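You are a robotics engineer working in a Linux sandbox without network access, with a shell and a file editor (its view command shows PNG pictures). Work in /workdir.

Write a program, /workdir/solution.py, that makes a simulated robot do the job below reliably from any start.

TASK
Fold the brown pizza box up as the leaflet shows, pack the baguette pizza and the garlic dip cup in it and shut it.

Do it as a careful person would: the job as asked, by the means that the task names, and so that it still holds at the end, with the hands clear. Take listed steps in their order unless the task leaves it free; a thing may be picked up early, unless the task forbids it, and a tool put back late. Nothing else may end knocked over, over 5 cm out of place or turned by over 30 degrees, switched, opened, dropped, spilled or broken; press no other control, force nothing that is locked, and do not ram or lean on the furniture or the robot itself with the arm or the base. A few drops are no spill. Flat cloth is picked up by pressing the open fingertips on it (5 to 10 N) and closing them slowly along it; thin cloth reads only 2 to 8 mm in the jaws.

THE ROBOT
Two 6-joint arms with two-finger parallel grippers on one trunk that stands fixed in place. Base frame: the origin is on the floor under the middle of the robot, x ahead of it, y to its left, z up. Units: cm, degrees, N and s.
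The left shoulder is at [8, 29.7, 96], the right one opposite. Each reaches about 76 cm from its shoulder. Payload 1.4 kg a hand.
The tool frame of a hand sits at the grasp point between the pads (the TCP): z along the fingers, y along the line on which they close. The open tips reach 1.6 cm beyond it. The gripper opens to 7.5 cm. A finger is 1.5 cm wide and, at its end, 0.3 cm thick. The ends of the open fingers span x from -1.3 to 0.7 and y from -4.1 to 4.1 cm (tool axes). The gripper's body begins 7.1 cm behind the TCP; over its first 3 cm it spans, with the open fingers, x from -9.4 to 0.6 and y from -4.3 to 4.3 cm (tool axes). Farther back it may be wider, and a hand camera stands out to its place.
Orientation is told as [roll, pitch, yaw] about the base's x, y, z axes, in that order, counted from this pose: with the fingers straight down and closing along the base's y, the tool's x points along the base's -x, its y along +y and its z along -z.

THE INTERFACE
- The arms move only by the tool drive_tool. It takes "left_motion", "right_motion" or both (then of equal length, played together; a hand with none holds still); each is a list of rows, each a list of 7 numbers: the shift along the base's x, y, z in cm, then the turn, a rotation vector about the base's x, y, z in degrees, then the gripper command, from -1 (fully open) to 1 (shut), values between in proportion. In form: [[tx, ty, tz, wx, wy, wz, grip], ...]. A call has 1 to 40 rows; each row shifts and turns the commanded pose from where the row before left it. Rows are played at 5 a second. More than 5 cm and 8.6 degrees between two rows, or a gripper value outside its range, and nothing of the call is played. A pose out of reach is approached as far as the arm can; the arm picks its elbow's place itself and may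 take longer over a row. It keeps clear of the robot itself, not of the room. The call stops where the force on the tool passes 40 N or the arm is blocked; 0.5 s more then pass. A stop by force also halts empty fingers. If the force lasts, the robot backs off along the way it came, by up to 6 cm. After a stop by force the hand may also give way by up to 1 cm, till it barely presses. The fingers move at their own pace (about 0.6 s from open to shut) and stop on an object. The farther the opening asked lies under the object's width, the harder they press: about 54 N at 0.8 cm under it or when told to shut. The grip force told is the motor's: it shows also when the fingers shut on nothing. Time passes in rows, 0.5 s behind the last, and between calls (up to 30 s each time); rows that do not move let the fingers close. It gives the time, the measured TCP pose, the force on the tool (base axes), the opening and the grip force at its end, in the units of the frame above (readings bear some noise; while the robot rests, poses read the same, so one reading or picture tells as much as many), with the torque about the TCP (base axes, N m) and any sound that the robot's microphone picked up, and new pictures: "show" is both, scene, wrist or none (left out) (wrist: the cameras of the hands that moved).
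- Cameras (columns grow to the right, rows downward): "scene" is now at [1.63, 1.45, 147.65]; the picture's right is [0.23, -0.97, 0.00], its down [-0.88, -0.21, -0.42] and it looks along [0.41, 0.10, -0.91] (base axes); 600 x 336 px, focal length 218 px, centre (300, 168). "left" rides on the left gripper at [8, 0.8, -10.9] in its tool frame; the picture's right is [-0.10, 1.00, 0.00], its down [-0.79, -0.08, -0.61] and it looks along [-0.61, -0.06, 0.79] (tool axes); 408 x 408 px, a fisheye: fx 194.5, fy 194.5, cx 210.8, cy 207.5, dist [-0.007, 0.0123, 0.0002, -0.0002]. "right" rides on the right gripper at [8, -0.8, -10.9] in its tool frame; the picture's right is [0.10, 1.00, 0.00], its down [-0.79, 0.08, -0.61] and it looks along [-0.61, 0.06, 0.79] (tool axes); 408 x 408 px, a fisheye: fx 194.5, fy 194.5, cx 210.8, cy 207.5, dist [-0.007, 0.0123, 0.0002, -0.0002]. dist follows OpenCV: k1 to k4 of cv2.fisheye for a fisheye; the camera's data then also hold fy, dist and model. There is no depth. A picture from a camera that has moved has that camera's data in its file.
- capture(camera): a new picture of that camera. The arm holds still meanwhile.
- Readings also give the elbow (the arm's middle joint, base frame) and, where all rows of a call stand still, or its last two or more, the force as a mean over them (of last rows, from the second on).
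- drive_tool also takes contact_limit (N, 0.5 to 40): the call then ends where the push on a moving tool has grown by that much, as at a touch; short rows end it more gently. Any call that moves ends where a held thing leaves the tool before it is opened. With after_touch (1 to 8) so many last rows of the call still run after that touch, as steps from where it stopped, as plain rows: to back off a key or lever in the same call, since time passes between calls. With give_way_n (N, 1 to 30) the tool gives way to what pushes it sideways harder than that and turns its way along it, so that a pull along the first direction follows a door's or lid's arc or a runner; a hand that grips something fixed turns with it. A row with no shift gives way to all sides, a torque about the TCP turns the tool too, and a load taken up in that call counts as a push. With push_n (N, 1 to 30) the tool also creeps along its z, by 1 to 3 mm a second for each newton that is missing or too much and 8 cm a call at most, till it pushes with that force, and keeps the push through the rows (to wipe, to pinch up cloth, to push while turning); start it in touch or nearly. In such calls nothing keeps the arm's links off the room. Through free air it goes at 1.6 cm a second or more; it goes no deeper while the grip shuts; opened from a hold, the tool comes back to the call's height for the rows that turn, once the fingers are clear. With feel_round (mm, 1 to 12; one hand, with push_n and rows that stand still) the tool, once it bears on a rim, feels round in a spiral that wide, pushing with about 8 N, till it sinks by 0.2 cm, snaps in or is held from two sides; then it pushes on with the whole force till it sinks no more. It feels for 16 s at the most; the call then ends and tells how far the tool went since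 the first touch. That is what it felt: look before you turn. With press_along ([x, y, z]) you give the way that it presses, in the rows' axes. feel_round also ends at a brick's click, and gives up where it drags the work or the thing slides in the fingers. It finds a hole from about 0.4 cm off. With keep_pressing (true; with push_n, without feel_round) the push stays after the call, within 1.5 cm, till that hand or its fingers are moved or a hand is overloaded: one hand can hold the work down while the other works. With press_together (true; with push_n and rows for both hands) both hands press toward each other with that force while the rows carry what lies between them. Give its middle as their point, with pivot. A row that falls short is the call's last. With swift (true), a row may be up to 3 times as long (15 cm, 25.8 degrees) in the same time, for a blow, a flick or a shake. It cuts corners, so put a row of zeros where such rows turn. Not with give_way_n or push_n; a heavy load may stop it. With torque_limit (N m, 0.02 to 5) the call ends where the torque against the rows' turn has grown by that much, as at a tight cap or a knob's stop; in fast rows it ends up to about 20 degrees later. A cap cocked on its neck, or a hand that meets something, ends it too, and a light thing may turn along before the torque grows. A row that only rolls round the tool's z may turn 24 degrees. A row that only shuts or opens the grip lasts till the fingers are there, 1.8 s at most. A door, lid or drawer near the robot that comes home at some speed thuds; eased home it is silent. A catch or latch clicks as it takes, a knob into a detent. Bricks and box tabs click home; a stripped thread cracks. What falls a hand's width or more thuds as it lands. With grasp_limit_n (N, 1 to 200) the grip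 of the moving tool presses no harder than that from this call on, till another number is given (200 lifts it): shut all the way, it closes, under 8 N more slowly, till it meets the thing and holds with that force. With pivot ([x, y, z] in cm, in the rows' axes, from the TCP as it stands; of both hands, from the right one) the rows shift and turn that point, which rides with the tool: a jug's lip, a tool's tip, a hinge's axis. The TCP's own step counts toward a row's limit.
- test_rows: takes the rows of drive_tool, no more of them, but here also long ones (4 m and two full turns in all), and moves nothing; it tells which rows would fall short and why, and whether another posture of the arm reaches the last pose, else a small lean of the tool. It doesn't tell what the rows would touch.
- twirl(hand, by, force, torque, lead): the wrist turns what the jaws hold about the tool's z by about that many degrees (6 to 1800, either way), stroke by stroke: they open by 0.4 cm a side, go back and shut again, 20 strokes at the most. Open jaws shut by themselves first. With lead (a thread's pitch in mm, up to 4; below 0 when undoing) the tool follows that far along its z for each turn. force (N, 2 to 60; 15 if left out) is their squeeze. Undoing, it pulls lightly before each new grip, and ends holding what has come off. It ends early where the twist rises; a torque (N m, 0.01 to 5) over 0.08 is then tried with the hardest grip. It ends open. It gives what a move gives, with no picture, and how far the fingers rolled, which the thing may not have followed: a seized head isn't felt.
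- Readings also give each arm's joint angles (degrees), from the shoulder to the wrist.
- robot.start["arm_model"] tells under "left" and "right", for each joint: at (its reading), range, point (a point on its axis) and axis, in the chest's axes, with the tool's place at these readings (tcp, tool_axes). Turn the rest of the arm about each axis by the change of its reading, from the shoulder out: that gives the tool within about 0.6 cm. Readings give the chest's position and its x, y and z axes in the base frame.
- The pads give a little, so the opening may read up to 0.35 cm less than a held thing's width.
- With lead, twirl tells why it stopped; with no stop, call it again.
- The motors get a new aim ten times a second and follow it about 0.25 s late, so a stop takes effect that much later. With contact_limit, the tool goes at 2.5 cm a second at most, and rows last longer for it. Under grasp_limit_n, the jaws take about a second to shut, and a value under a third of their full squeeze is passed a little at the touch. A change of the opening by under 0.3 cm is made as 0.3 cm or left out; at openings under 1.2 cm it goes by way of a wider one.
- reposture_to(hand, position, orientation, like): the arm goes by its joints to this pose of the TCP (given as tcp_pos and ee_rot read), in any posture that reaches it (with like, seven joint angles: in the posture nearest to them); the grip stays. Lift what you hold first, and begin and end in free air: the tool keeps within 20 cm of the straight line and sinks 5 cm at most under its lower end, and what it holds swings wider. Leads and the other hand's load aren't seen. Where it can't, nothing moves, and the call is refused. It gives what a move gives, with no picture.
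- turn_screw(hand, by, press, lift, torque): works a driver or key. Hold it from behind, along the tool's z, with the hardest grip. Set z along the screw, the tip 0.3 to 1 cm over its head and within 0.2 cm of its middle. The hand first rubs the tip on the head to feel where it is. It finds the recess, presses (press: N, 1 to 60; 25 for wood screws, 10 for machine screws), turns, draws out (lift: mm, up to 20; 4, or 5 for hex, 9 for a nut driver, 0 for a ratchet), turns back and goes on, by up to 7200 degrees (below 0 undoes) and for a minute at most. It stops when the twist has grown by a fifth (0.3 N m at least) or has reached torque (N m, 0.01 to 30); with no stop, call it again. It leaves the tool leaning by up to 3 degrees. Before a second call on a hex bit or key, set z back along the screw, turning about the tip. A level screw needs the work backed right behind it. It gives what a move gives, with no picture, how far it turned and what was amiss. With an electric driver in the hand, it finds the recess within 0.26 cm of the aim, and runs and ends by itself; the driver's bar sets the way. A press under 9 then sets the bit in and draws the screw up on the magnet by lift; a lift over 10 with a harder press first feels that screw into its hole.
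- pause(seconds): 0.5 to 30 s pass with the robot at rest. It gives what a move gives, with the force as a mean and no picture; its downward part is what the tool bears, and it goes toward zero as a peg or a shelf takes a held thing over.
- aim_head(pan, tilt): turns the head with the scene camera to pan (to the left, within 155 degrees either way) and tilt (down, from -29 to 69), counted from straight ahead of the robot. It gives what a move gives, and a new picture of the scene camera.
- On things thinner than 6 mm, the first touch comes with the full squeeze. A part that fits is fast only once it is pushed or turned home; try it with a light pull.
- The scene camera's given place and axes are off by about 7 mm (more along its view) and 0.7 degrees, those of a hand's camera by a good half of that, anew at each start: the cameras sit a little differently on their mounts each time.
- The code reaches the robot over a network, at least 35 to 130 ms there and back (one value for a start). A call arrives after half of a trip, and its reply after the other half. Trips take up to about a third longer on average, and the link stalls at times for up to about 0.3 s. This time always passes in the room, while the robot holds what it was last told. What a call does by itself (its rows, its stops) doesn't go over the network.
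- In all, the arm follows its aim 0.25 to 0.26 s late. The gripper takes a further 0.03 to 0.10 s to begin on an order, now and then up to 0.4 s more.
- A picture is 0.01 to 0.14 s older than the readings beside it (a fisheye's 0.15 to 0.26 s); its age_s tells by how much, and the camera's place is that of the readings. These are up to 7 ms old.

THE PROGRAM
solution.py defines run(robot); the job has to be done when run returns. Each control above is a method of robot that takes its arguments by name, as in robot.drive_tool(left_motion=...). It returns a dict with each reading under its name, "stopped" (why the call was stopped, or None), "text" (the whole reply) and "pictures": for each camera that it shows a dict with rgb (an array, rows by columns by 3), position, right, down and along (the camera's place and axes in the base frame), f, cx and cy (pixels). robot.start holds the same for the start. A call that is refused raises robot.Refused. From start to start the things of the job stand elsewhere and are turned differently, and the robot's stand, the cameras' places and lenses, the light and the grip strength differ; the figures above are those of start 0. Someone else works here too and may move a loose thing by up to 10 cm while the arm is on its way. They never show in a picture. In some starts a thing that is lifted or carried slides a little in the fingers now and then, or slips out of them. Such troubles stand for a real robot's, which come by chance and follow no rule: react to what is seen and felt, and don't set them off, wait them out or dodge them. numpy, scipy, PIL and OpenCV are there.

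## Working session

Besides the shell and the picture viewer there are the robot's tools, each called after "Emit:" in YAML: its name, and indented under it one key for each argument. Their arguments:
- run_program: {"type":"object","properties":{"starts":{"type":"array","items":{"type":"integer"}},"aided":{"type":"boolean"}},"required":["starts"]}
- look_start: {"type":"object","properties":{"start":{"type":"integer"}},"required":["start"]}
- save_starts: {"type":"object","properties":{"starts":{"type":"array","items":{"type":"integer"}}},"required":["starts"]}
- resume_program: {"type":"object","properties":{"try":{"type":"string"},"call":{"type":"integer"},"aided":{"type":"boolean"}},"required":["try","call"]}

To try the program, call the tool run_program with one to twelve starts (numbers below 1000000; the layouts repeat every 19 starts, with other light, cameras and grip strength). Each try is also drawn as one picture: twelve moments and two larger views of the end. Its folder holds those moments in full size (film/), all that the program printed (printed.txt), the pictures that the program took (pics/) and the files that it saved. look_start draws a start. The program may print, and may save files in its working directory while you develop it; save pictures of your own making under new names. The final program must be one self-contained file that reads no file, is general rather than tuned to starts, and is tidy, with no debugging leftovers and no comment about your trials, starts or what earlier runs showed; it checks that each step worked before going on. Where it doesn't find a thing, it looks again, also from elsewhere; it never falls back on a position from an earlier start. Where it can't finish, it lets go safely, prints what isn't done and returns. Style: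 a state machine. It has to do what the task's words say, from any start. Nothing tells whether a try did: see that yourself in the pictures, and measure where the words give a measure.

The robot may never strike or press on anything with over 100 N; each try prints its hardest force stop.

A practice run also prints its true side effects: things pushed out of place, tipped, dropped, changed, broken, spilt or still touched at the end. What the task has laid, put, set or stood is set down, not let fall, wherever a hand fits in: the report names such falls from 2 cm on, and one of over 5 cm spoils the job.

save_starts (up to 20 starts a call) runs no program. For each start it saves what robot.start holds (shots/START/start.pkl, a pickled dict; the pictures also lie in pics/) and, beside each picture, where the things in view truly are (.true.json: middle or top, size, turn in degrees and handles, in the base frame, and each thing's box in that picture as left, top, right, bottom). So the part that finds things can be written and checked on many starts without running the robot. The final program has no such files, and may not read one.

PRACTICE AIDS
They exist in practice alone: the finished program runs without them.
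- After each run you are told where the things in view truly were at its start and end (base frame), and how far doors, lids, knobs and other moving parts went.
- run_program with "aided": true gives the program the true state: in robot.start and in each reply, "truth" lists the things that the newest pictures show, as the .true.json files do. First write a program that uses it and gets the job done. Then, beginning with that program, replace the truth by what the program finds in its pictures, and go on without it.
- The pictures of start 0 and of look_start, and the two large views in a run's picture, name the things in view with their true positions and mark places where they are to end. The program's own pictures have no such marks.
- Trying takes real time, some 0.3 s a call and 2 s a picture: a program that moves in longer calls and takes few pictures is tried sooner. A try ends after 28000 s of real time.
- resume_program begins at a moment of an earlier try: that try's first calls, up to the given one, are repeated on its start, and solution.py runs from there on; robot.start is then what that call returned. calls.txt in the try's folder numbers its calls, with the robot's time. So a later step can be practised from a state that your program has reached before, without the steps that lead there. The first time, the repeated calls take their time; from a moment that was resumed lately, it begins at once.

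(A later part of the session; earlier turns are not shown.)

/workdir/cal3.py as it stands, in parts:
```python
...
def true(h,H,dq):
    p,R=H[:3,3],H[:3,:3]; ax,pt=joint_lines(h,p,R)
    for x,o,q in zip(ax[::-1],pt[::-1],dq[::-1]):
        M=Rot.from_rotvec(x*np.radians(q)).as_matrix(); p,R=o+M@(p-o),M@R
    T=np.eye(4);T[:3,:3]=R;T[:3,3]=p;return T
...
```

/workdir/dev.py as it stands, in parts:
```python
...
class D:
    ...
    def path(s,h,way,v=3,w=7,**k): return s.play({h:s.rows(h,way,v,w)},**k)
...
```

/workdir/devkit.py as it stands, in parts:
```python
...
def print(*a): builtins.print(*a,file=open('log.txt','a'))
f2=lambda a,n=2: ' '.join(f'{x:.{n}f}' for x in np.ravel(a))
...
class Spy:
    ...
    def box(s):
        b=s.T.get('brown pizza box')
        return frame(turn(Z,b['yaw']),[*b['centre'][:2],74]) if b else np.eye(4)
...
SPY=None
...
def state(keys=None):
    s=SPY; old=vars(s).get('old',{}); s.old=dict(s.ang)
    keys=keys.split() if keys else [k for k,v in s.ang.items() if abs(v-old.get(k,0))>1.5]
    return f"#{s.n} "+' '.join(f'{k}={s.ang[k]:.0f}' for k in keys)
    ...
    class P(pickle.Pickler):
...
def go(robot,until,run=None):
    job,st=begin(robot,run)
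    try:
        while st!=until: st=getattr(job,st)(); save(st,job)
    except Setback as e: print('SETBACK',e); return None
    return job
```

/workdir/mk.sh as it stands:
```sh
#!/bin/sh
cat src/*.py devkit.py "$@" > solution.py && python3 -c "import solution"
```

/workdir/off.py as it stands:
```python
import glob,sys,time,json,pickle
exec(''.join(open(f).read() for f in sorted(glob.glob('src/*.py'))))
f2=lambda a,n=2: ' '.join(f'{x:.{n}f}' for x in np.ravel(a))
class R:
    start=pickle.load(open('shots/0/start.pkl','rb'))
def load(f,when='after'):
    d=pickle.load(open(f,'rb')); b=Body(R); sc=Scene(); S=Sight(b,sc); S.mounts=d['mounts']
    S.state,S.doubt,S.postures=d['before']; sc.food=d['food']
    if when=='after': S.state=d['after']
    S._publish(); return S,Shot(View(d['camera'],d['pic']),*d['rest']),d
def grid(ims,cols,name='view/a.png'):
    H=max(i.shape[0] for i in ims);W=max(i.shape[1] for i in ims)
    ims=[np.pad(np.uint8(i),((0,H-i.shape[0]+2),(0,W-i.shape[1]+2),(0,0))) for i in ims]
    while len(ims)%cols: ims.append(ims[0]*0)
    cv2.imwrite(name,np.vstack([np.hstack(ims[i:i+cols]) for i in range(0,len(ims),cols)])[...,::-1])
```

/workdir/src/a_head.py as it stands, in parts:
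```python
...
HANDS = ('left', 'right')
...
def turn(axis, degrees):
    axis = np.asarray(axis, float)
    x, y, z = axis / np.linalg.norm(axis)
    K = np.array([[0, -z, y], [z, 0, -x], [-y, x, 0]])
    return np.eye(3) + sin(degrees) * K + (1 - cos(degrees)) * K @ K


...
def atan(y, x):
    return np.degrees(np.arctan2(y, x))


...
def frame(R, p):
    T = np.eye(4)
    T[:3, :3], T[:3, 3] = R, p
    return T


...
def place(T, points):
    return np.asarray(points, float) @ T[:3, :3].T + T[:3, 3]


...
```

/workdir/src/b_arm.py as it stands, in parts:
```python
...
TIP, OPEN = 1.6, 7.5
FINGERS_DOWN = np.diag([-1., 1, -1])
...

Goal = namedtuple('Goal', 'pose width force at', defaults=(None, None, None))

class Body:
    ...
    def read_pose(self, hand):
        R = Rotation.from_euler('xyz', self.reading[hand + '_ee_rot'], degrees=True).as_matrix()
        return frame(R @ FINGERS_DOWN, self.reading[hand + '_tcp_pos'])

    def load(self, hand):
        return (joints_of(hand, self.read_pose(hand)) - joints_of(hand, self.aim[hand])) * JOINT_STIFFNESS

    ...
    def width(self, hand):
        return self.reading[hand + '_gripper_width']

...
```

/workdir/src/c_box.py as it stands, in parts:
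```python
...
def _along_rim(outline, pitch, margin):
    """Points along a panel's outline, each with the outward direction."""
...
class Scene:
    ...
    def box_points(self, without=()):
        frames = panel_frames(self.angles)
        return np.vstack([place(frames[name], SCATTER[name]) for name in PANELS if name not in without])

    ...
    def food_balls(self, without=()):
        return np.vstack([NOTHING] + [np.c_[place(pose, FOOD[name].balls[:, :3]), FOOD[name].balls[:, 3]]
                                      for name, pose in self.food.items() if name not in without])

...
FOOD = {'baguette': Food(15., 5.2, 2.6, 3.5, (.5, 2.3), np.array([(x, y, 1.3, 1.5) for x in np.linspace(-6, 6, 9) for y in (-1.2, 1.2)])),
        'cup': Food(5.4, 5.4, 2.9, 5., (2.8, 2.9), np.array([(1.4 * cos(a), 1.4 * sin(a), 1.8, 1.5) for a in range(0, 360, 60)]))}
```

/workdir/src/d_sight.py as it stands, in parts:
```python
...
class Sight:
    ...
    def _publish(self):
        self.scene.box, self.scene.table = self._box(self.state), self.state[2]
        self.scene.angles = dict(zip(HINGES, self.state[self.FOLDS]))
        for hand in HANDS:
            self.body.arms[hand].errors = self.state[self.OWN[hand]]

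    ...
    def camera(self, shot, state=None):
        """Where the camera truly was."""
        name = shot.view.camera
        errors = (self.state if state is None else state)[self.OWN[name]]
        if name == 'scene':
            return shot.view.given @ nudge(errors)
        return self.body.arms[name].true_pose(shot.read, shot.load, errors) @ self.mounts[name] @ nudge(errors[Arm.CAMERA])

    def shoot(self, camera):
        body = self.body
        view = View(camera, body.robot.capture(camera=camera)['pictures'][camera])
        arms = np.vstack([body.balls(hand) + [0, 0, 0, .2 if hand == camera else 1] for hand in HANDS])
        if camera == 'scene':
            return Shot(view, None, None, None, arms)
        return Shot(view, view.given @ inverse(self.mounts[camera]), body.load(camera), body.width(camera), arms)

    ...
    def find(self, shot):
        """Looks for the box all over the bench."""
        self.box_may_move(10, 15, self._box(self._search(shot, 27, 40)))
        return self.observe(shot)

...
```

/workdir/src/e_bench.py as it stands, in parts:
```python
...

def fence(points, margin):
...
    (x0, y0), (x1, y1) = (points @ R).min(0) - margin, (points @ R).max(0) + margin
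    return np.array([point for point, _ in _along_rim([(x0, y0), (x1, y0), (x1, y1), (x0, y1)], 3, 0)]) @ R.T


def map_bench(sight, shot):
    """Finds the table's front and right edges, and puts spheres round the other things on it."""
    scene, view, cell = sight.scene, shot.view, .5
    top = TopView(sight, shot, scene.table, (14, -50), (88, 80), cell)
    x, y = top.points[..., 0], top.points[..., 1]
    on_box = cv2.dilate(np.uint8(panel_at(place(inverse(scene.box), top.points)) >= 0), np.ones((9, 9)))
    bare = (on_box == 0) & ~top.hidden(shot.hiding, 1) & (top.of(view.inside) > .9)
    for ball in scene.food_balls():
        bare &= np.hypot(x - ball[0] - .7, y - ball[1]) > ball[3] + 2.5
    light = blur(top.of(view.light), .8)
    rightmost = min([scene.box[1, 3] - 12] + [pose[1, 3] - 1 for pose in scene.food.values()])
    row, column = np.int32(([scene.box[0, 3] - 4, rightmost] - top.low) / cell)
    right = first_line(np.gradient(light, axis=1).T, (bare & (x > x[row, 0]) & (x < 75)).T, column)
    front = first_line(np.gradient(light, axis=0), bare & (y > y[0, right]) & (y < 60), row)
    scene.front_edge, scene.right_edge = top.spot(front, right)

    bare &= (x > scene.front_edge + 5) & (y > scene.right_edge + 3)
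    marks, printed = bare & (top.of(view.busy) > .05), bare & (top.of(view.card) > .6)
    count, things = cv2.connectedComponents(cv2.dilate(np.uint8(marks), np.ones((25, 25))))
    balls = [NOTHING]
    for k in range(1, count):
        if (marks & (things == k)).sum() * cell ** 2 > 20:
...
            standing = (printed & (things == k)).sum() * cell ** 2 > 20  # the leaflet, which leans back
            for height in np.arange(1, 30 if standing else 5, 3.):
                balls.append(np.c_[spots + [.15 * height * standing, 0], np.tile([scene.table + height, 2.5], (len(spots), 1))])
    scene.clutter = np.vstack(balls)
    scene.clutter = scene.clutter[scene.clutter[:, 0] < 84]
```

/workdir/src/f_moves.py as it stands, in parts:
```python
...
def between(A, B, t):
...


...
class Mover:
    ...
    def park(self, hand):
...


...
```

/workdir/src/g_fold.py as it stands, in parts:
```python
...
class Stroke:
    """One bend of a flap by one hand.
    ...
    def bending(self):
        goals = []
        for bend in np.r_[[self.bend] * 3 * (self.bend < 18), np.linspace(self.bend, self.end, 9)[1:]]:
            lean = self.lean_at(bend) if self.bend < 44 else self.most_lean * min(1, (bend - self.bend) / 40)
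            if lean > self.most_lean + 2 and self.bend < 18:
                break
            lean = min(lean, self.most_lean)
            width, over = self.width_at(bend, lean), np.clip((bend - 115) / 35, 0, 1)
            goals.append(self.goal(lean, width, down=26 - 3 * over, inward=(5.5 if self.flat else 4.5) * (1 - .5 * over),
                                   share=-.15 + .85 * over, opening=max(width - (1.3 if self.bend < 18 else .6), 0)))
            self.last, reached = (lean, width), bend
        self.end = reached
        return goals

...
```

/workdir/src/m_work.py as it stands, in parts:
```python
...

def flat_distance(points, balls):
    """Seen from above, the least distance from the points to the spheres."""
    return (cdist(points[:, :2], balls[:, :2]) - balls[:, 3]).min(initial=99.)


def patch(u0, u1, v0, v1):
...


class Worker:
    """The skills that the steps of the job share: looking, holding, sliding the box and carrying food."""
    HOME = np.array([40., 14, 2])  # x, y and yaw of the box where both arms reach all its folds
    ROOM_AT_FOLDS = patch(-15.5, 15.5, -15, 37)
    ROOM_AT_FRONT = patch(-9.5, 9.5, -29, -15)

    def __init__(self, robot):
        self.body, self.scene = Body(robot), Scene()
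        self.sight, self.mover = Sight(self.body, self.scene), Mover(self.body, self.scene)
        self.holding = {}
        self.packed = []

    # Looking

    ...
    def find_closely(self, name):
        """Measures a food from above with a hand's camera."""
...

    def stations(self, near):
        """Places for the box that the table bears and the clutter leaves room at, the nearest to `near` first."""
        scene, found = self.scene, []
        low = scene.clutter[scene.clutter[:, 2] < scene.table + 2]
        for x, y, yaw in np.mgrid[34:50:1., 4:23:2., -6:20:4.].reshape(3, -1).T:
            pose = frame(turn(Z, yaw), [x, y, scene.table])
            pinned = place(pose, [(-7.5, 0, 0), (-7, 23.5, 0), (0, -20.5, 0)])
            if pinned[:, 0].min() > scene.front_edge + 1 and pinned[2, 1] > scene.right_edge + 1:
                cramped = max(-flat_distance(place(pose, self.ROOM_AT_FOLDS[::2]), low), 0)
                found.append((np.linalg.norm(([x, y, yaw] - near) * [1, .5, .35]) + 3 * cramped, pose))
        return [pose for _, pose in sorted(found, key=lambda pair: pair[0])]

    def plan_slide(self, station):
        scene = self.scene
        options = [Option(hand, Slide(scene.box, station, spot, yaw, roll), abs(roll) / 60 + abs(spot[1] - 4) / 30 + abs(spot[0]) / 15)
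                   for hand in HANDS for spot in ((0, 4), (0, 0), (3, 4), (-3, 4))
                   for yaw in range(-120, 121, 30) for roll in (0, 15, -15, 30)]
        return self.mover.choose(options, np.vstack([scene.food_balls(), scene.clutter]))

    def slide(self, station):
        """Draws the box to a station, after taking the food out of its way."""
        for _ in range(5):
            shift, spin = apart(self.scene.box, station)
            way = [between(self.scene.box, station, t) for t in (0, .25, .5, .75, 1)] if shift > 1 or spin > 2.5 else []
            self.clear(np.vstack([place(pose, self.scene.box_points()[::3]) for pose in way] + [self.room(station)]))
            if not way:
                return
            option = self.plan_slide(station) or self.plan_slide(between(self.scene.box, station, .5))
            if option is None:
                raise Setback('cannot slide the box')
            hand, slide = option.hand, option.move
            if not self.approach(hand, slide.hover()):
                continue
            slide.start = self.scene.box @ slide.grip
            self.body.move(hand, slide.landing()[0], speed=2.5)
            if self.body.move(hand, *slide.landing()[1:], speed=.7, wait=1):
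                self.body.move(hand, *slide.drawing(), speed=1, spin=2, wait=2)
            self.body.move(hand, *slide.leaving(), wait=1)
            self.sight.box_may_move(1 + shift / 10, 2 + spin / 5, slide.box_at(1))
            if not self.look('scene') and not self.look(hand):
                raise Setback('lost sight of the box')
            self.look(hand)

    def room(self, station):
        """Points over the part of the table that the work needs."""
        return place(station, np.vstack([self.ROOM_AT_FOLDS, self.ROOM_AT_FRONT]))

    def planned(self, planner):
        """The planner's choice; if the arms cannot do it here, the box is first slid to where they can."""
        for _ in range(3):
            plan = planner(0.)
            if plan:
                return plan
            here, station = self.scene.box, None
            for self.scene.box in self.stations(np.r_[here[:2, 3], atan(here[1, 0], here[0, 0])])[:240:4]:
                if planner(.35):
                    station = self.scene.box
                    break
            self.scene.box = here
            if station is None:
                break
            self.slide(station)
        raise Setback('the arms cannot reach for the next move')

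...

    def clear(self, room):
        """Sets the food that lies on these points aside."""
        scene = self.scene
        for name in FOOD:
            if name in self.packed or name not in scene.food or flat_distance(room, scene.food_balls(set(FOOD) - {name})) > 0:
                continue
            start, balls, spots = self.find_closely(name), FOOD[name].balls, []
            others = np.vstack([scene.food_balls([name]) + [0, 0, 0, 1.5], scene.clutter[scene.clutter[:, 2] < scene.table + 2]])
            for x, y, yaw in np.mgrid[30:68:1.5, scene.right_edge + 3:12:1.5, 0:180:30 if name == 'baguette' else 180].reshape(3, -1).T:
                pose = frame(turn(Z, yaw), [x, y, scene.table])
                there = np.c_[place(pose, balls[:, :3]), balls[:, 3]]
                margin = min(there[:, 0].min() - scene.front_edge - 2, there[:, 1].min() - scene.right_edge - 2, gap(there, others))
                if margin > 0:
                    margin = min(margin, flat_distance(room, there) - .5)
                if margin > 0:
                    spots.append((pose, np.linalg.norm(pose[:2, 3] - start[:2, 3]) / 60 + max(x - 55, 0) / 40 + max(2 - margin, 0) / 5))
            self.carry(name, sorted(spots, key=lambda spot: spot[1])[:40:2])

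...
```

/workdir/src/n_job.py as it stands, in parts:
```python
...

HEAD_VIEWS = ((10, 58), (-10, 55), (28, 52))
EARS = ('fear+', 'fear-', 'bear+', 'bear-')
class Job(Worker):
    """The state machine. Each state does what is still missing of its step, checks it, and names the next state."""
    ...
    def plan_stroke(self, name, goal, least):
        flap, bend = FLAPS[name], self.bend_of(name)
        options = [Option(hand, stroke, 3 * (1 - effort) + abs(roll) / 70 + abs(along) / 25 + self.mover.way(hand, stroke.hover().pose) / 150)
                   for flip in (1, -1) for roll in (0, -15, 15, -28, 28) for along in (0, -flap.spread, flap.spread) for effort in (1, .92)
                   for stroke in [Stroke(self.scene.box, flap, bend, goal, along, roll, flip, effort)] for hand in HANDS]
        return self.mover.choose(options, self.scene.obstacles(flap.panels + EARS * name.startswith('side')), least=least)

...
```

Emit:
run_program:
  starts: [4,14]
  aided: true

```text
start 4: the program crashed; ended at 63 s after 27 calls; force stops 0; side effects: none; picture: runs/059_start4/film.png
truly, at the start (base frame, cm): brown pizza box middle [43.1, 31.6, 74.1], turned 9.0 degrees; baguette pizza middle [40.6, -1.4, 75.3], turned 18.0 degrees; brown pizza box inside top [43.1, 31.7, 74.3], turned 9.0 degrees; garlic dip cup middle [59.2, -0.3, 75.4], turned -167.0 degrees; brown pizza box left side middle [32.1, 29.7, 74.1], turned to 0.0 degrees (shut 90.0, open 0.0); brown pizza box left back ear middle [30.2, 41.2, 74.1], turned to 0.0 degrees (shut 90.0, open 0.0); brown pizza box left front ear middle [34.1, 17.9, 74.1], turned to -0.0 degrees (shut 90.0, open 0.0); brown pizza box back wall middle [41.2, 43.1, 74.1], turned to -0.0 degrees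 (shut 90.0, open 0.0); brown pizza box front wall middle [45.1, 20.0, 74.1], turned to -0.0 degrees (shut 90.0, open 0.0); brown pizza box wall top middle [45.5, 17.5, 74.1], turned to 0.0 degrees (shut 90.0, open 0.0); brown pizza box left lid wing middle [29.2, 52.8, 74.1], turned to 0.0 degrees (shut 90.0, open 0.0); brown pizza box inner wall middle [45.9, 15.1, 74.1], turned to 0.0 degrees (shut 90.0, open 0.0); brown pizza box right side middle [54.2, 33.4, 74.1], turned to 0.0 degrees (shut 90.0, open 0.0); brown pizza box lid middle [39.4, 54.2, 74.1], turned to 0.0 degrees (shut 90.0, open 0.0); brown pizza box right back ear middle [52.3, 44.9, 74.1], turned to 0.0 degrees (shut 90.0, open 0.0); brown pizza box right front ear middle [56.2, 21.6, 74.1], turned to -0.0 degrees (shut 90.0, open 0.0)
truly, at the end (base frame, cm): brown pizza box middle [43.1, 31.6, 74.1], turned 9.0 degrees; baguette pizza middle [40.6, -1.4, 75.3], turned 18.0 degrees; brown pizza box inside top [43.1, 31.7, 74.3], turned 9.0 degrees; garlic dip cup middle [59.2, -0.3, 75.4], turned -167.0 degrees; brown pizza box inner wall middle [45.9, 15.1, 74.1], turned to 0.0 degrees (shut 90.0, open 0.0); brown pizza box wall top middle [45.5, 17.5, 74.1], turned to 0.0 degrees (shut 90.0, open 0.0); brown pizza box left front ear middle [34.1, 17.9, 74.1], turned to -0.0 degrees (shut 90.0, open 0.0); brown pizza box front wall middle [45.1, 20.0, 74.1], turned to -0.0 degrees (shut 90.0, open 0.0); brown pizza box right front ear middle [56.2, 21.6, 74.1], turned to -0.0 degrees (shut 90.0, open 0.0); brown pizza box left lid wing middle [29.2, 52.8, 74.1], turned to 0.0 degrees (shut 90.0, open 0.0); brown pizza box left back ear middle [30.2, 41.2, 74.1], turned to 0.0 degrees (shut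 90.0, open 0.0); brown pizza box left side middle [32.1, 29.7, 74.1], turned to 0.0 degrees (shut 90.0, open 0.0); brown pizza box lid middle [39.4, 54.2, 74.1], turned to 0.0 degrees (shut 90.0, open 0.0); brown pizza box back wall middle [41.2, 43.1, 74.1], turned to -0.0 degrees (shut 90.0, open 0.0); brown pizza box lid flap middle [37.6, 64.8, 74.1], turned to 0.0 degrees (shut 90.0, open 0.0); brown pizza box right side middle [54.2, 33.4, 74.1], turned to 0.0 degrees (shut 90.0, open 0.0)
truly, parts that move: brown pizza box left side turns from 90 (shut) to 0 (open) degrees: 0 at the start, 0 to 0 on the way, 0 at the end; brown pizza box left back ear turns from 90 (shut) to 0 (open) degrees: 0 at the start, 0 to 0 on the way, 0 at the end; brown pizza box left front ear turns from 90 (shut) to 0 (open) degrees: -0 at the start, -0 to -0 on the way, -0 at the end; brown pizza box back wall turns from 90 (shut) to 0 (open) degrees: -0 at the start, -0 to -0 on the way, -0 at the end; brown pizza box front wall turns from 90 (shut) to 0 (open) degrees: -0 at the start, -0 to -0 on the way, -0 at the end; brown pizza box wall top turns from 90 (shut) to 0 (open) degrees: 0 at the start, 0 to 0 on the way, 0 at the end; brown pizza box left lid wing turns from 90 (shut) to 0 (open) degrees: 0 at the start, 0 to 0 on the way, 0 at the end; brown pizza box inner wall turns from 90 (shut) to 0 (open) degrees: 0 at the start, 0 to 0 on the way, 0 at the end
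Traceback (most recent call last):
  File "solution.py", line 1817, in run
    def run(robot): go(robot,'fold_ears')
                    ~~^^^^^^^^^^^^^^^^^^^
  File "solution.py", line 1813, in go
    while st!=until: st=getattr(job,st)(); save(st,job)
                        ~~~~~~~~~~~~~~~^^
  File "solution.py", line 1686, in make_room
    self.slide(self.stations(self.HOME)[0])
    ~~~~~~~~~~^^^^^^^^^^^^^^^^^^^^^^^^^^^^^
  File "solution.py", line 1781, in g
    r=f(self,*a,**k)
  File "solution.py", line 1551, in slide
    self.clear(np.vstack([place(pose, self.scene.box_points()[::3]) for pose in way] + [self.room(station)]))
    ~~~~~~~~~~^^^^^^^^^^^^^^^^^^^^^^^^^^^^^^^^^^^^^^^^^^^^^^^^^^^^^^^^^^^^^^^^^^^^^^^^^^^^^^^^^^^^^^^^^^^^^^^
  File "solution.py", line 1609, in clear
    self.carry(name, sorted(spots, key=lambda spot: spot[1])[:40:2])
    ~~~~~~~~~~^^^^^^^^^^^^^^^^^^^^^^^^^^^^^^^^^^^^^^^^^^^^^^^^^^^^^^
  File "solution.py", line 1781, in g
    r=f(self,*a,**k)
  File "solution.py", line 1636, in carry
    body.move(hand, Goal(width=0.), wait=7, grasp_limit_n=food.squeeze)
                    ~~~~^^^^^^^^^^
TypeError: Goal.__new__() missing 1 required positional argument: 'pose'

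start 14: the program crashed; ended at 68 s after 29 calls; force stops 0; side effects: none; picture: runs/059_start14/film.png
truly, at the start (base frame, cm): brown pizza box middle [42.3, 7.5, 74.1], turned 5.0 degrees; baguette pizza middle [42.9, -18.7, 75.3], turned 151.0 degrees; brown pizza box inside top [42.3, 7.6, 74.3], turned 5.0 degrees; garlic dip cup middle [59.8, -13.9, 75.4], turned -13.0 degrees; brown pizza box left side middle [31.2, 6.5, 74.1], turned to 0.0 degrees (shut 90.0, open 0.0); brown pizza box left back ear middle [30.2, 18.1, 74.1], turned to 0.0 degrees (shut 90.0, open 0.0); brown pizza box back wall middle [41.3, 19.2, 74.1], turned to -0.0 degrees (shut 90.0, open 0.0); brown pizza box left front ear middle [32.2, -5.4, 74.1], turned to -0.0 degrees (shut 90.0, open 0.0); brown pizza box left lid wing middle [30.1, 29.7, 74.1], turned to 0.0 degrees (shut 90.0, open 0.0); brown pizza box inner wall middle [43.8, -9.1, 74.1], turned to 0.0 degrees (shut 90.0, open 0.0); brown pizza box front wall middle [43.4, -4.2, 74.1], turned to -0.0 degrees (shut 90.0, open 0.0); brown pizza box lid middle [40.4, 30.3, 74.1], turned to 0.0 degrees (shut 90.0, open 0.0); brown pizza box wall top middle [43.6, -6.7, 74.1], turned to 0.0 degrees (shut 90.0, open 0.0); brown pizza box right side middle [53.5, 8.4, 74.1], turned to 0.0 degrees (shut 90.0, open 0.0); brown pizza box right back ear middle [52.5, 20.1, 74.1], turned to 0.0 degrees (shut 90.0, open 0.0); brown pizza box right lid wing middle [50.6, 31.5, 74.1], turned to 0.0 degrees (shut 90.0, open 0.0)
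truly, at the end (base frame, cm): brown pizza box middle [42.3, 7.5, 74.1], turned 5.0 degrees; baguette pizza middle [42.9, -18.7, 75.3], turned 151.0 degrees; brown pizza box inside top [42.3, 7.6, 74.3], turned 5.0 degrees; garlic dip cup middle [59.8, -13.9, 75.4], turned -13.0 degrees; brown pizza box inner wall middle [43.8, -9.1, 74.1], turned to 0.0 degrees (shut 90.0, open 0.0); brown pizza box wall top middle [43.6, -6.7, 74.1], turned to 0.0 degrees (shut 90.0, open 0.0); brown pizza box front wall middle [43.4, -4.2, 74.1], turned to -0.0 degrees (shut 90.0, open 0.0); brown pizza box left front ear middle [32.2, -5.4, 74.1], turned to -0.0 degrees (shut 90.0, open 0.0); brown pizza box right front ear middle [54.5, -3.4, 74.1], turned to -0.0 degrees (shut 90.0, open 0.0); brown pizza box left side middle [31.2, 6.5, 74.1], turned to 0.0 degrees (shut 90.0, open 0.0); brown pizza box right side middle [53.5, 8.4, 74.1], turned to 0.0 degrees (shut 90.0, open 0.0); brown pizza box lid flap middle [39.4, 41.0, 74.1], turned to 0.0 degrees (shut 90.0, open 0.0); brown pizza box left lid wing middle [30.1, 29.7, 74.1], turned to 0.0 degrees (shut 90.0, open 0.0); brown pizza box back wall middle [41.3, 19.2, 74.1], turned to -0.0 degrees (shut 90.0, open 0.0); brown pizza box left back ear middle [30.2, 18.1, 74.1], turned to 0.0 degrees (shut 90.0, open 0.0); brown pizza box lid middle [40.4, 30.3, 74.1], turned to 0.0 degrees (shut 90.0, open 0.0)
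truly, parts that move: brown pizza box left side turns from 90 (shut) to 0 (open) degrees: 0 at the start, 0 to 0 on the way, 0 at the end; brown pizza box left back ear turns from 90 (shut) to 0 (open) degrees: 0 at the start, 0 to 0 on the way, 0 at the end; brown pizza box back wall turns from 90 (shut) to 0 (open) degrees: -0 at the start, -0 to -0 on the way, -0 at the end; brown pizza box left front ear turns from 90 (shut) to 0 (open) degrees: -0 at the start, -0 to -0 on the way, -0 at the end; brown pizza box left lid wing turns from 90 (shut) to 0 (open) degrees: 0 at the start, 0 to 0 on the way, 0 at the end; brown pizza box inner wall turns from 90 (shut) to 0 (open) degrees: 0 at the start, 0 to 0 on the way, 0 at the end; brown pizza box front wall turns from 90 (shut) to 0 (open) degrees: -0 at the start, -0 to -0 on the way, -0 at the end; brown pizza box lid turns from 90 (shut) to 0 (open) degrees: 0 at the start, 0 to 0 on the way, 0 at the end
Traceback (most recent call last):
  File "solution.py", line 1817, in run
    def run(robot): go(robot,'fold_ears')
                    ~~^^^^^^^^^^^^^^^^^^^
  File "solution.py", line 1813, in go
    while st!=until: st=getattr(job,st)(); save(st,job)
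                        ~~~~~~~~~~~~~~~^^
  File "solution.py", line 1686, in make_room
    self.slide(self.stations(self.HOME)[0])
    ~~~~~~~~~~^^^^^^^^^^^^^^^^^^^^^^^^^^^^^
  File "solution.py", line 1781, in g
    r=f(self,*a,**k)
  File "solution.py", line 1551, in slide
    self.clear(np.vstack([place(pose, self.scene.box_points()[::3]) for pose in way] + [self.room(station)]))
    ~~~~~~~~~~^^^^^^^^^^^^^^^^^^^^^^^^^^^^^^^^^^^^^^^^^^^^^^^^^^^^^^^^^^^^^^^^^^^^^^^^^^^^^^^^^^^^^^^^^^^^^^^
  File "solution.py", line 1609, in clear
    self.carry(name, sorted(spots, key=lambda spot: spot[1])[:40:2])
    ~~~~~~~~~~^^^^^^^^^^^^^^^^^^^^^^^^^^^^^^^^^^^^^^^^^^^^^^^^^^^^^^
  File "solution.py", line 1781, in g
    r=f(self,*a,**k)
  File "solution.py", line 1636, in carry
    body.move(hand, Goal(width=0.), wait=7, grasp_limit_n=food.squeeze)
                    ~~~~^^^^^^^^^^
TypeError: Goal.__new__() missing 1 required positional argument: 'pose'
```

```bash
cd /workdir; ./L 70
```

```text
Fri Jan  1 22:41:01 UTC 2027
== runs/059_start14
=== make_room at #23 t=56 #23 
SLIDE 41.9 7.6 5.4 -> 40.0 14.0 2.0
CARRY baguette 42.8 -18.5 150.0 true 42.9 -18.7 75.3 151.0 0.0 20
== runs/059_start4
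=== make_room at #21 t=48 #21 
SLIDE 43.2 31.3 9.9 -> 40.0 14.0 2.0
CARRY baguette 40.9 -1.3 18.0 true 40.6 -1.4 75.3 18.0 0.0 10
```

```bash
cd /workdir; sed -i "s/defaults=(None, None, None))/defaults=[None] * 4)/" src/b_arm.py
python3 - <<'E'
p='devkit.py'; s=open(p).read()
s=s.replace("    except Setback as e: print('SETBACK',e); return None\n","""    except Setback as e: print('SETBACK',e); return None
    except Exception as e: oops(e); return None
""")
s+='''def oops(e):
    import traceback
    print('CRASH',repr(e),' < '.join(f'{f.name}: {f.line[:70]}' for f in traceback.extract_tb(e.__traceback__)[::-1][:3]))
'''
open(p,'w').write(s)
E
cat > mock.py <<'E'
# offline smoke test: ideal arm, no pictures.  mock.py until layouts...
import sys
exec(open('off.py').read())
NAMES={'baguette':'baguette pizza','cup':'garlic dip cup'}
xyy=lambda T: f2([T[0,3],T[1,3],atan(T[1,0],T[0,0])],0)
class Mock:
    class Refused(Exception): pass
    def __init__(s,k):
        s.start=pickle.load(open(f'shots/{k}/start.pkl','rb')); s.r=dict(s.start,stopped=None,text='heard: click, click'); s.t=0; s.n=0; s.P={}
    def aim_head(s,**a): return dict(s.r)
    def pause(s,seconds): s.t+=seconds; return dict(s.r)
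    def capture(s,camera): return s.start
    def drive_tool(s,**a):
        s.n+=1
        for h in HANDS:
            rows=a.get(h+'_motion')
            if rows is None: continue
            assert 1<=len(rows)<=40
            T=s.P.get(h,frame(Rotation.from_euler('xyz',s.r[h+'_ee_rot'],degrees=True).as_matrix()@FINGERS_DOWN,s.r[h+'_tcp_pos']))
            for r in rows:
                assert np.linalg.norm(r[:3])<5 and np.linalg.norm(r[3:6])<8.6 and abs(r[6])<=1
                T=frame(Rotation.from_rotvec(r[3:6],degrees=True).as_matrix()@T[:3,:3],T[:3,3]+r[:3])
            s.P[h]=T; s.r[h+'_tcp_pos']=list(T[:3,3]); s.r[h+'_ee_rot']=list(Rotation.from_matrix(T[:3,:3]@FINGERS_DOWN).as_euler('xyz',degrees=True))
            s.r[h+'_gripper_width']=(1-rows[-1][6])*OPEN/2; n=len(rows)
        s.t+=n/5+.7
        return dict(s.r)
real_find=find_food
def trial(k,until):
    global find_food
    m=Mock(k); job=Job(m); S,sc=job.sight,job.scene; find_food=real_find
    f=glob.glob(f'runs/*_start{k}/shot_0004.pkl')
    if f: S0,sh,d=load(f[-1]); S.state=S0.state.copy(); S._publish()
    else: sh=S.shoot('scene'); S.find(sh)
    T={t['name']:t for f in glob.glob(f'shots/{k}/pics/*.true.json') for t in json.load(open(f))['things']}
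    for n,N in NAMES.items():
        if N in T: sc.food[n]=frame(turn(Z,T[N]['yaw']*(n!='cup')),[*T[N]['centre'][:2],sc.table])
    map_bench(S,sh); out=[f'{k}: edge {sc.front_edge} {sc.right_edge}']
    def observe(shot,**a): m.t+=.3; S.doubt=np.diag(np.minimum(np.diag(S.doubt),1)); return True
    S.observe=observe; S.shoot=lambda c: c; find_food=lambda s,shot,n,foot,near=None,**k: sc.food.get(n)
    job.check_held=lambda h,n: None
    def slide(st,f=job.slide): out.append('slide>'+xyy(st)); f(st)
    def carry(n,p,f=job.carry): f(n,p); out.append(n[:3]+'>'+xyy(sc.food[n]))
    job.slide,job.carry=slide,carry
    Stroke.anchor=lambda *a: None
    if 'patch_mock' in globals(): patch_mock(job,m,out)
    st='make_room'; t=time.time()
    try:
        for h in HANDS: job.mover.park(h)
        for _ in range(25):
            if st in (until,'done'): break
            st=getattr(job,st)()
    except Setback as e: out.append(f'SETBACK in {st}: {e}')
    print(' | '.join(out),f'[{m.n} calls {m.t:.0f}s cpu {time.time()-t:.0f}s]',flush=True)
import os
if os.path.exists('mock2.py'): exec(open('mock2.py').read())
for k in sys.argv[2:]: trial(int(k),sys.argv[1])
E
cat > M <<'E'
#!/bin/sh
export OMP_NUM_THREADS=1 OPENBLAS_NUM_THREADS=1
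python3 mock.py $1 0 2 4 6 8 10 12 14 16 18 > /tmp/m0 2>&1 & python3 mock.py $1 1 3 5 7 9 11 13 15 17 > /tmp/m1 2>&1; wait; cat /tmp/m0 /tmp/m1 | cut -c1-260
E
chmod +x M; time ./M fold_ears
```

```text
Traceback (most recent call last):
  File "/workdir/mock.py", line 56, in <module>
    for k in sys.argv[2:]: trial(int(k),sys.argv[1])
                           ~~~~~^^^^^^^^^^^^^^^^^^^^
  File "/workdir/mock.py", line 51, in trial
    st=getattr(job,st)()
  File "<string>", line 1691, in raise_sides
  File "<string>", line 1711, in crease
  File "<string>", line 1577, in planned
  File "<string>", line 1711, in <lambda>
  File "<string>", line 1702, in plan_stroke
  File "<string>", line 968, in choose
  File "<string>", line 1178, in outline
  File "<string>", line 1165, in bending
TypeError: can't multiply sequence by non-int of type 'numpy.bool'
Traceback (most recent call last):
  File "/workdir/mock.py", line 56, in <module>
    for k in sys.argv[2:]: trial(int(k),sys.argv[1])
                           ~~~~~^^^^^^^^^^^^^^^^^^^^
  File "/workdir/mock.py", line 51, in trial
    st=getattr(job,st)()
  File "<string>", line 1691, in raise_sides
  File "<string>", line 1711, in crease
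  File "<string>", line 1577, in planned
  File "<string>", line 1711, in <lambda>
  File "<string>", line 1702, in plan_stroke
  File "<string>", line 968, in choose
  File "<string>", line 1178, in outline
  File "<string>", line 1165, in bending
TypeError: can't multiply sequence by non-int of type 'numpy.bool'
real	0m2.557s
user	0m3.580s
sys	0m0.292s
```

```bash
cd /workdir; sed -i 's/\[self.bend\] \* 3 \* (self.bend < 18)/[self.bend] * 3 * int(self.bend < 18)/' src/g_fold.py; sed -i "s/EARS \* name.startswith('side')/(EARS if name.startswith('side') else ())/" src/n_job.py; wc -l src/* | tr '\n' ' '; time ./M fold_ears
```

```text
   68 src/a_head.py   223 src/b_arm.py   123 src/c_box.py   347 src/d_sight.py   108 src/e_bench.py   207 src/f_moves.py   109 src/g_fold.py    60 src/h_ears.py    55 src/i_front.py    47 src/j_lid.py    49 src/k_food.py   252 src/m_work.py    82 src/n_job.py  1730 total 0: edge 24.0 -17.5 | slide>40 14 2 | bag>60 -8 0 [99 calls 344s cpu 6s]
2: edge 20.0 -18.5 | slide>40 14 2 | SETBACK in make_room: no way to carry the baguette [3 calls 15s cpu 0s]
4: edge 24.5 -12.5 | slide>40 14 2 | bag>60 -8 0 | slide>38 14 2 [105 calls 366s cpu 5s]
6: edge 25.0 -17.0 | slide>40 14 2 | SETBACK in make_room: no way to carry the baguette [3 calls 15s cpu 1s]
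8: edge 24.0 -31.0 | slide>40 14 2 [91 calls 329s cpu 4s]
10: edge 20.0 -50.0 | slide>40 14 2 [91 calls 326s cpu 4s]
12: edge 35.0 -16.5 | slide>44 14 2 | bag>63 -9 180 [99 calls 360s cpu 4s]
14: edge 29.5 -26.5 | slide>40 14 2 | bag>44 -20 180 [99 calls 345s cpu 4s]
16: edge 20.0 -17.0 | slide>38 20 -2 | SETBACK in make_room: no free way for the left hand [4 calls 19s cpu 1s]
18: edge 34.5 -22.5 | slide>43 14 -2 | cup>56 -10 0 [100 calls 367s cpu 6s]
1: edge 31.5 -20.5 | slide>41 14 2 | bag>56 -12 90 [100 calls 355s cpu 6s]
3: edge 20.0 -22.5 | slide>40 14 2 | SETBACK in make_room: no way to carry the baguette [3 calls 19s cpu 2s]
5: edge 30.5 -18.0 | slide>40 14 2 | bag>60 -14 180 [99 calls 346s cpu 4s]
7: edge 19.0 -16.5 | slide>40 14 2 | bag>60 -12 0 | cup>56 -4 0 [108 calls 376s cpu 9s]
9: edge 24.0 -22.0 | slide>40 14 2 | SETBACK in make_room: no way to carry the baguette [3 calls 19s cpu 1s]
11: edge 24.0 -22.5 | slide>40 14 2 | bag>56 -12 90 [100 calls 351s cpu 4s]
13: edge 31.0 -22.5 | slide>40 14 2 | bag>54 -18 180 [99 calls 345s cpu 4s]
15: edge 19.0 -17.0 | slide>39 14 -2 | bag>58 -12 180 | SETBACK in make_room: no way to carry the cup [11 calls 40s cpu 19s]
17: edge 23.0 -23.0 | slide>39 14 -2 | bag>33 -18 180 | slide>36 14 -6 | SETBACK in raise_sides: no free way for the left hand [36 calls 126s cpu 8s]
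real	1m5.698s
user	1m36.203s
sys	0m1.624s
```

```bash
cd /workdir; python3 - <<'E'
p='mock.py'; s=open(p).read()
s=s.replace("def carry(n,p,f=job.carry): f(n,p); out.append(n[:3]+'>'+xyy(sc.food[n]))","def carry(n,p,f=job.carry): out.append(n[:3]+' '+xyy(sc.food[n])+f' ({len(p)})'); f(n,p); out[-1]+='>'+xyy(sc.food[n])")
s=s.replace("    print(' | '.join(out)","    if os.environ.get('DRAW'): draw(job,k)\n    print(' | '.join(out)")
s=s.replace("import os\n","""import os
ims=[]
def draw(job,k):
    sc=job.scene; im=np.full((280,440,3),255,np.uint8); q=lambda x,y:(int((70-y)*4),int((85-x)*4))
    cv2.line(im,q(sc.front_edge,80),q(sc.front_edge,sc.right_edge),(255,0,0)); cv2.line(im,q(85,sc.right_edge),q(sc.front_edge,sc.right_edge),(255,0,0))
    for b in np.vstack([sc.clutter[sc.clutter[:,2]<sc.table+2],sc.food_balls()]): cv2.circle(im,q(*b[:2]),int(4*b[3]),(0,0,255))
    for p in job.room(sc.box): cv2.circle(im,q(*p[:2]),1,(0,150,0))
    for p in place(sc.box,sc.box_points()): cv2.circle(im,q(*p[:2]),1,(200,120,0))
    cv2.putText(im,str(k),(4,16),0,.6,(0,0,0),2); ims.append(im); grid(list(ims),3)
""")
open(p,'w').write(s)
E
DRAW=1 python3 mock.py raise_sides 9 2 3 6 15 16
```

```text
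9: edge 24.0 -22.0 | slide>40 14 2 | bag 38 -13 -17 (0) | SETBACK in make_room: no way to carry the baguette [3 calls 19s cpu 1s]
2: edge 20.0 -18.5 | slide>40 14 2 | bag 30 -2 -38 (0) | SETBACK in make_room: no way to carry the baguette [3 calls 15s cpu 1s]
3: edge 20.0 -22.5 | slide>40 14 2 | bag 29 -16 -175 (20) | SETBACK in make_room: no way to carry the baguette [3 calls 19s cpu 2s]
6: edge 25.0 -17.0 | slide>40 14 2 | bag 37 -10 50 (0) | SETBACK in make_room: no way to carry the baguette [3 calls 15s cpu 1s]
15: edge 19.0 -17.0 | slide>39 14 -2 | bag 29 -8 -141 (20)>58 -12 180 | cup 46 -5 0 (15) | SETBACK in make_room: no way to carry the cup [11 calls 40s cpu 18s]
16: edge 20.0 -17.0 | slide>38 20 -2 | bag 49 -10 20 (20) | SETBACK in make_room: no free way for the left hand [4 calls 19s cpu 1s]
```

View /workdir/view/a.png

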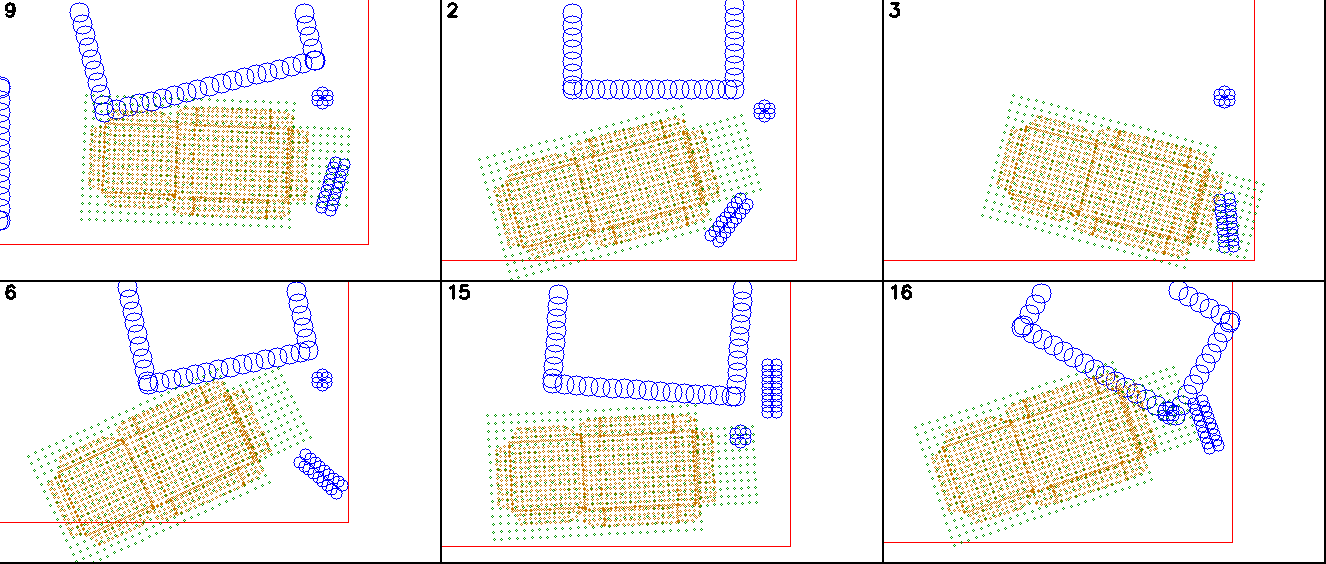

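```bash
cd /workdir; python3 - <<'E'
p='src/e_bench.py'; s=open(p).read()
a=s.index('def fence'); b=s.index('def map_bench')
s=s[:a]+'''def fence(points, eye, standing):
    """Spots along the rectangle round these points whose near or right side fits them best."""
    R = min((turn(Z, yaw)[:2, :2] for yaw in range(-30, 31, 2)), key=lambda R: min((points @ R).mean(0) - (points @ R).min(0)))
    points, eye = points @ R, eye @ R
    if standing:  # its upper parts only seem to lie far behind its foot
        depth = .75 * points[:, :1].min() + .25 * points[:, :1]
        points = eye + (points - eye) * (depth - eye[0]) / (points[:, :1] - eye[0])
    (x0, y0), (x1, y1) = points.min(0), points.max(0) + [10 * standing, 0]
    return np.array([point for point, _ in _along_rim([(x0, y0), (x1, y0), (x1, y1), (x0, y1)], 3, 0)]) @ R.T


'''+s[b:]
s=s.replace('''            spots = fence(top.points[marks & (things == k)][:, :2], 0)
            standing = (printed & (things == k)).sum() * cell ** 2 > 20  # the leaflet, which leans back
''','''            standing = (printed & (things == k)).sum() * cell ** 2 > 20  # the leaflet, which leans back
            spots = fence(top.points[marks & (things == k)][:, :2], top.camera[:2, 3], standing)
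''')
s=s.replace("scene.clutter[:, 0] < 84]","scene.clutter[:, 0] < 80]")
open(p,'w').write(s)

p='src/m_work.py'; s=open(p).read()
a=s.index('def flat_distance'); b=s.index('class Worker')
s=s[:a]+s[b:]
s=s.replace('''    ROOM_AT_FOLDS = patch(-15.5, 15.5, -15, 37)
    ROOM_AT_FRONT = patch(-9.5, 9.5, -29, -15)
''','')
s=s.replace("    HOME = np.array([40., 14, 2])  # x, y and yaw of the box where both arms reach all its folds\n","")
a=s.index('    def stations('); b=s.index('    def plan_slide')
s=s[:a]+s[b:]
s=s.replace('''            way = [between(self.scene.box, station, t) for t in (0, .25, .5, .75, 1)] if shift > 1 or spin > 2.5 else []
            self.clear(np.vstack([place(pose, self.scene.box_points()[::3]) for pose in way] + [self.room(station)]))
            if not way:
                return
''','''            self.clear(station)
            if shift < 1 and spin < 2.5:
                return
''')
a=s.index('    def room('); b=s.index('    def planned')
s=s[:a]+s[b:]
s=s.replace("self.stations(np.r_[here[:2, 3], atan(here[1, 0], here[0, 0])])[:240:4]","self.layout().stations(np.r_[here[:2, 3], atan(here[1, 0], here[0, 0])])[:180:3]")
a=s.index('    def clear('); b=s.index('    def carry(')
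s=s[:a]+'''    def layout(self):
        return Layout(self.scene, [name for name in self.scene.food if name not in self.packed])

    def clear(self, station):
        """Sets aside the food that is in the way of the work at this station."""
        for _ in range(4):
            moves = self.layout().clearing(station)[1]
            if not moves:
                return
            name, places = moves[0]
            self.find_closely(name)
            self.carry(name, places)

'''+s[b:]
open(p,'w').write(s)
p='src/n_job.py'; s=open(p).read()
s=s.replace("self.stations(self.HOME)[0]","self.layout().stations(HOME)[0]")
s=s.replace("HEAD_VIEWS = (","HOME = np.array([40., 15, 2])  # x, y and yaw of the box where both arms reach all its folds\nHEAD_VIEWS = (")
open(p,'w').write(s)
p='mock.py'; s=open(p).read()
s=s.replace("    for p in job.room(sc.box): cv2.circle(im,q(*p[:2]),1,(0,150,0))\n","")
open(p,'w').write(s)
p='devkit.py'; s=open(p).read()
s=s.replace("def oops(e):","def away(): SPY.aim_head(pan=150,tilt=-25)\ndef oops(e):")
open(p,'w').write(s)
E
cat > src/l_layout.py <<'E'


# ---------------------------------------------------------------- sharing out the table

class Layout:
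    """Finds places for the box, and for the loose food that is in the way there."""
    # Rectangles in the box's frame as (half width, from v, to v)
    BLANK = [(13.6, -15, 14.4), (9.3, -19.1, 35.6), (12.2, 14, 31.5)]
    WORK = [(15.5, -9, 31), (14, -16.5, 0), (9.5, -20, 37), (6.5, -28, 0)]
    BOX, BOX_WORK = [(9.6, -10, 35.6), (12.2, 14, 31.5)], [(11, -12, 37), (14, 14, 31), (5, -19, 0)]

    def __init__(self, scene, loose):
        self.scene, self.loose = scene, loose
        self.own, self.work = (self.BLANK, self.WORK) if scene.angles['front'] < 70 else (self.BOX, self.BOX_WORK)
        self.low = scene.clutter[scene.clutter[:, 2] < scene.table + 2]
        self.spots = {name: self._spots(name) for name in loose}

    @staticmethod
    def outside(rectangles, box, points):
        """Seen from above, how far the points are outside the rectangles."""
        u, v = np.moveaxis((points[..., :2] - box[:2, 3]) @ box[:2, :2], -1, 0)
        offs = [(abs(u) - half, np.maximum(v0 - v, v - v1)) for half, v0, v1 in rectangles]
        return np.min([np.hypot(np.maximum(a, 0), np.maximum(b, 0)) + np.minimum(np.maximum(a, b), 0) for a, b in offs], 0)

    @staticmethod
    def _spine(name, pose):
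        """Points along a food's middle; it reaches half its width beyond them."""
        half = (FOOD[name].length - FOOD[name].width) / 2
        return place(pose, np.outer(np.linspace(-half, half, 5), X))[:, :2]

    def _spots(self, name):
        """Poses on the free table, with their spines and their margins to the edges and the clutter."""
        scene, radius = self.scene, FOOD[name].width / 2
        grid = np.mgrid[28:67:1.5, scene.right_edge + radius + .8:14:1.2, 0:180:30 if name == 'baguette' else 180]
        poses = np.array([frame(turn(Z, yaw), [x, y, scene.table]) for x, y, yaw in grid.reshape(3, -1).T])
        spines = np.array([self._spine(name, pose) for pose in poses])
        from_clutter = cdist(spines.reshape(-1, 2), self.low[:, :2]).min(1, initial=99).reshape(-1, 5) - 4
        margins = np.minimum((spines - [scene.front_edge + .5, scene.right_edge]).min(2) + .5, from_clutter).min(1) - radius
        return poses[margins > 1], spines[margins > 1], margins[margins > 1]

    def _leeway(self, name, spines, station):
        """How far a food is from the work at the station and from the box's way there."""
        ways = [self.outside(self.own, between(self.scene.box, station, t), spines) for t in (.33, .67)]
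        return np.min([self.outside(self.work, station, spines), *ways], 0).min(-1) - FOOD[name].width / 2

    def _places(self, name, station, others):
        """Poses for a food, the cheapest first, that keep off the spines of the others."""
        poses, spines, margins = self.spots[name]
        margins = np.minimum(margins, self._leeway(name, spines, station) + .2)
        margins = np.minimum(margins, self.outside(self.own, self.scene.box, spines).min(1) - 2.9)
        for spine in others:
            margins = np.minimum(margins, np.linalg.norm(spines[:, :, None] - spine, axis=-1).min((1, 2)) - 6.8)
        costs = (np.linalg.norm(poses[:, :2, 3] - self.scene.food[name][:2, 3], axis=1) / 60
                 + np.maximum(poses[:, 0, 3] - 55, 0) / 25 + np.maximum(2.5 - margins, 0) / 5)
        return [(poses[k], costs[k]) for k in np.argsort(costs) if margins[k] > .7]

    def clearing(self, station):
        """The cost of clearing a station, and the moves for it: each a food with the places that it may go to."""
        now = {name: self._spine(name, self.scene.food[name]) for name in self.loose}
        in_the_way = [name for name in self.loose if self._leeway(name, now[name], station) < 0]
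        if not in_the_way:
            return 0, []
        plans = [(np.inf, [])]
        for order in [in_the_way[:1]] * (len(in_the_way) == 1) + [self.loose, self.loose[::-1]] * (len(self.loose) > 1):
            ends, moves = {name: now[name] for name in self.loose if name not in order}, {}
            for name in sorted(order):  # the long baguette has the first choice
                earlier = [now[n] for n in order[order.index(name) + 1:]]
                moves[name] = self._places(name, station, [*ends.values(), *earlier])
                if not moves[name]:
                    break
                ends[name] = self._spine(name, moves[name][0][0])
            else:
                plans.append((sum(1 + moves[name][0][1] for name in order), [(name, moves[name]) for name in order]))
        return min(plans, key=lambda plan: plan[0])

    def stations(self, near):
        """Places for the box that the table bears and that can be cleared, the best first."""
        scene, found = self.scene, []
        for x, y, yaw in np.mgrid[34:50:1., 5:22:2., -6:20:4.].reshape(3, -1).T:
            pose = frame(turn(Z, yaw), [x, y, scene.table])
            pinned = place(pose, [(-7.5, 0, 0), (-7, 23.5, 0), (0, self.own[1][1] - 1.5, 0)])
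            if pinned[:, 0].min() > scene.front_edge + 1 and pinned[2, 1] > scene.right_edge + 1:
                cramped = max(2 - self.outside(self.work, pose, self.low).min(initial=99), 0)
                found.append((np.linalg.norm(([x, y, yaw] - near) * [1, .5, .35]) + 3 * cramped, pose))
        found = sorted(found, key=lambda pair: pair[0])[:180]
        found = [(cost + self.clearing(pose)[0], pose) for cost, pose in found]
        return [pose for cost, pose in sorted(found, key=lambda pair: pair[0]) if cost < np.inf]
E
python3 - <<'E'
p='/workdir/src/m_work.py'; s=open(p).read()
s=s.replace("            self.carry(name, places)\n","            self.carry(name, places[:6] + places[6::len(places) // 12 + 1])\n")
open(p,'w').write(s)
E
time ./M raise_sides
```

```text
0: edge 24.0 -17.5 | slide>40 15 2 | bag 43 -3 -5 (18)>56 -7 30 [15 calls 49s cpu 5s]
2: edge 20.0 -18.5 | slide>40 15 2 | bag 30 -2 -38 (2)>28 -10 -60 [16 calls 57s cpu 5s]
4: edge 24.5 -12.5 | slide>40 15 2 | bag 41 -1 18 (12)>56 -9 0 [15 calls 51s cpu 4s]
6: edge 25.0 -17.0 | slide>40 17 2 | bag 37 -10 50 (2)>54 -6 60 [15 calls 50s cpu 3s]
8: edge 24.0 -31.0 | slide>40 15 2 [7 calls 34s cpu 1s]
10: edge 20.0 -50.0 | slide>40 15 2 [7 calls 32s cpu 1s]
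12: edge 35.0 -16.5 | slide>44 15 2 | bag 47 -7 -160 (17)>61 -10 -150 [15 calls 52s cpu 4s]
14: edge 29.5 -26.5 | slide>40 15 2 [7 calls 29s cpu 3s]
16: edge 20.0 -17.0 | slide>38 19 2 [7 calls 26s cpu 2s]
18: edge 34.5 -22.5 | slide>43 17 -2 [7 calls 28s cpu 2s]
1: edge 31.5 -20.5 | slide>41 19 2 [7 calls 27s cpu 2s]
3: edge 20.0 -22.5 | slide>40 17 2 [7 calls 32s cpu 3s]
5: edge 30.5 -18.0 | slide>40 15 2 | bag 44 -8 144 (12)>56 -13 180 [15 calls 50s cpu 5s]
7: edge 19.0 -16.5 | slide>40 17 2 | bag 39 -3 3 (17)>28 -8 -60 [16 calls 58s cpu 4s]
9: edge 24.0 -22.0 | slide>40 15 2 | bag 38 -13 -17 (16)>38 -17 0 [15 calls 50s cpu 4s]
11: edge 24.0 -22.5 | slide>40 15 2 | bag 41 -14 107 (18)>43 -18 180 [15 calls 51s cpu 6s]
13: edge 31.0 -22.5 | slide>40 15 2 | bag 40 -16 109 (17)>42 -18 180 [15 calls 50s cpu 5s]
15: edge 19.0 -17.0 | slide>39 17 2 | bag 29 -8 -141 (15)>28 -9 -60 | cup 46 -5 0 (14)>52 -12 0 [26 calls 96s cpu 5s]
17: edge 23.0 -23.0 | slide>40 15 2 | bag 34 -10 177 (16)>34 -18 180 [15 calls 45s cpu 4s]
real	0m46.797s
user	1m17.419s
sys	0m1.612s
```

```bash
cd /workdir; cat > r.py <<'E'
VERBOSE=False
def run(robot): go(robot,'fold_ears'); away()
E
./mk.sh r.py
```

```text
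(no output)
```

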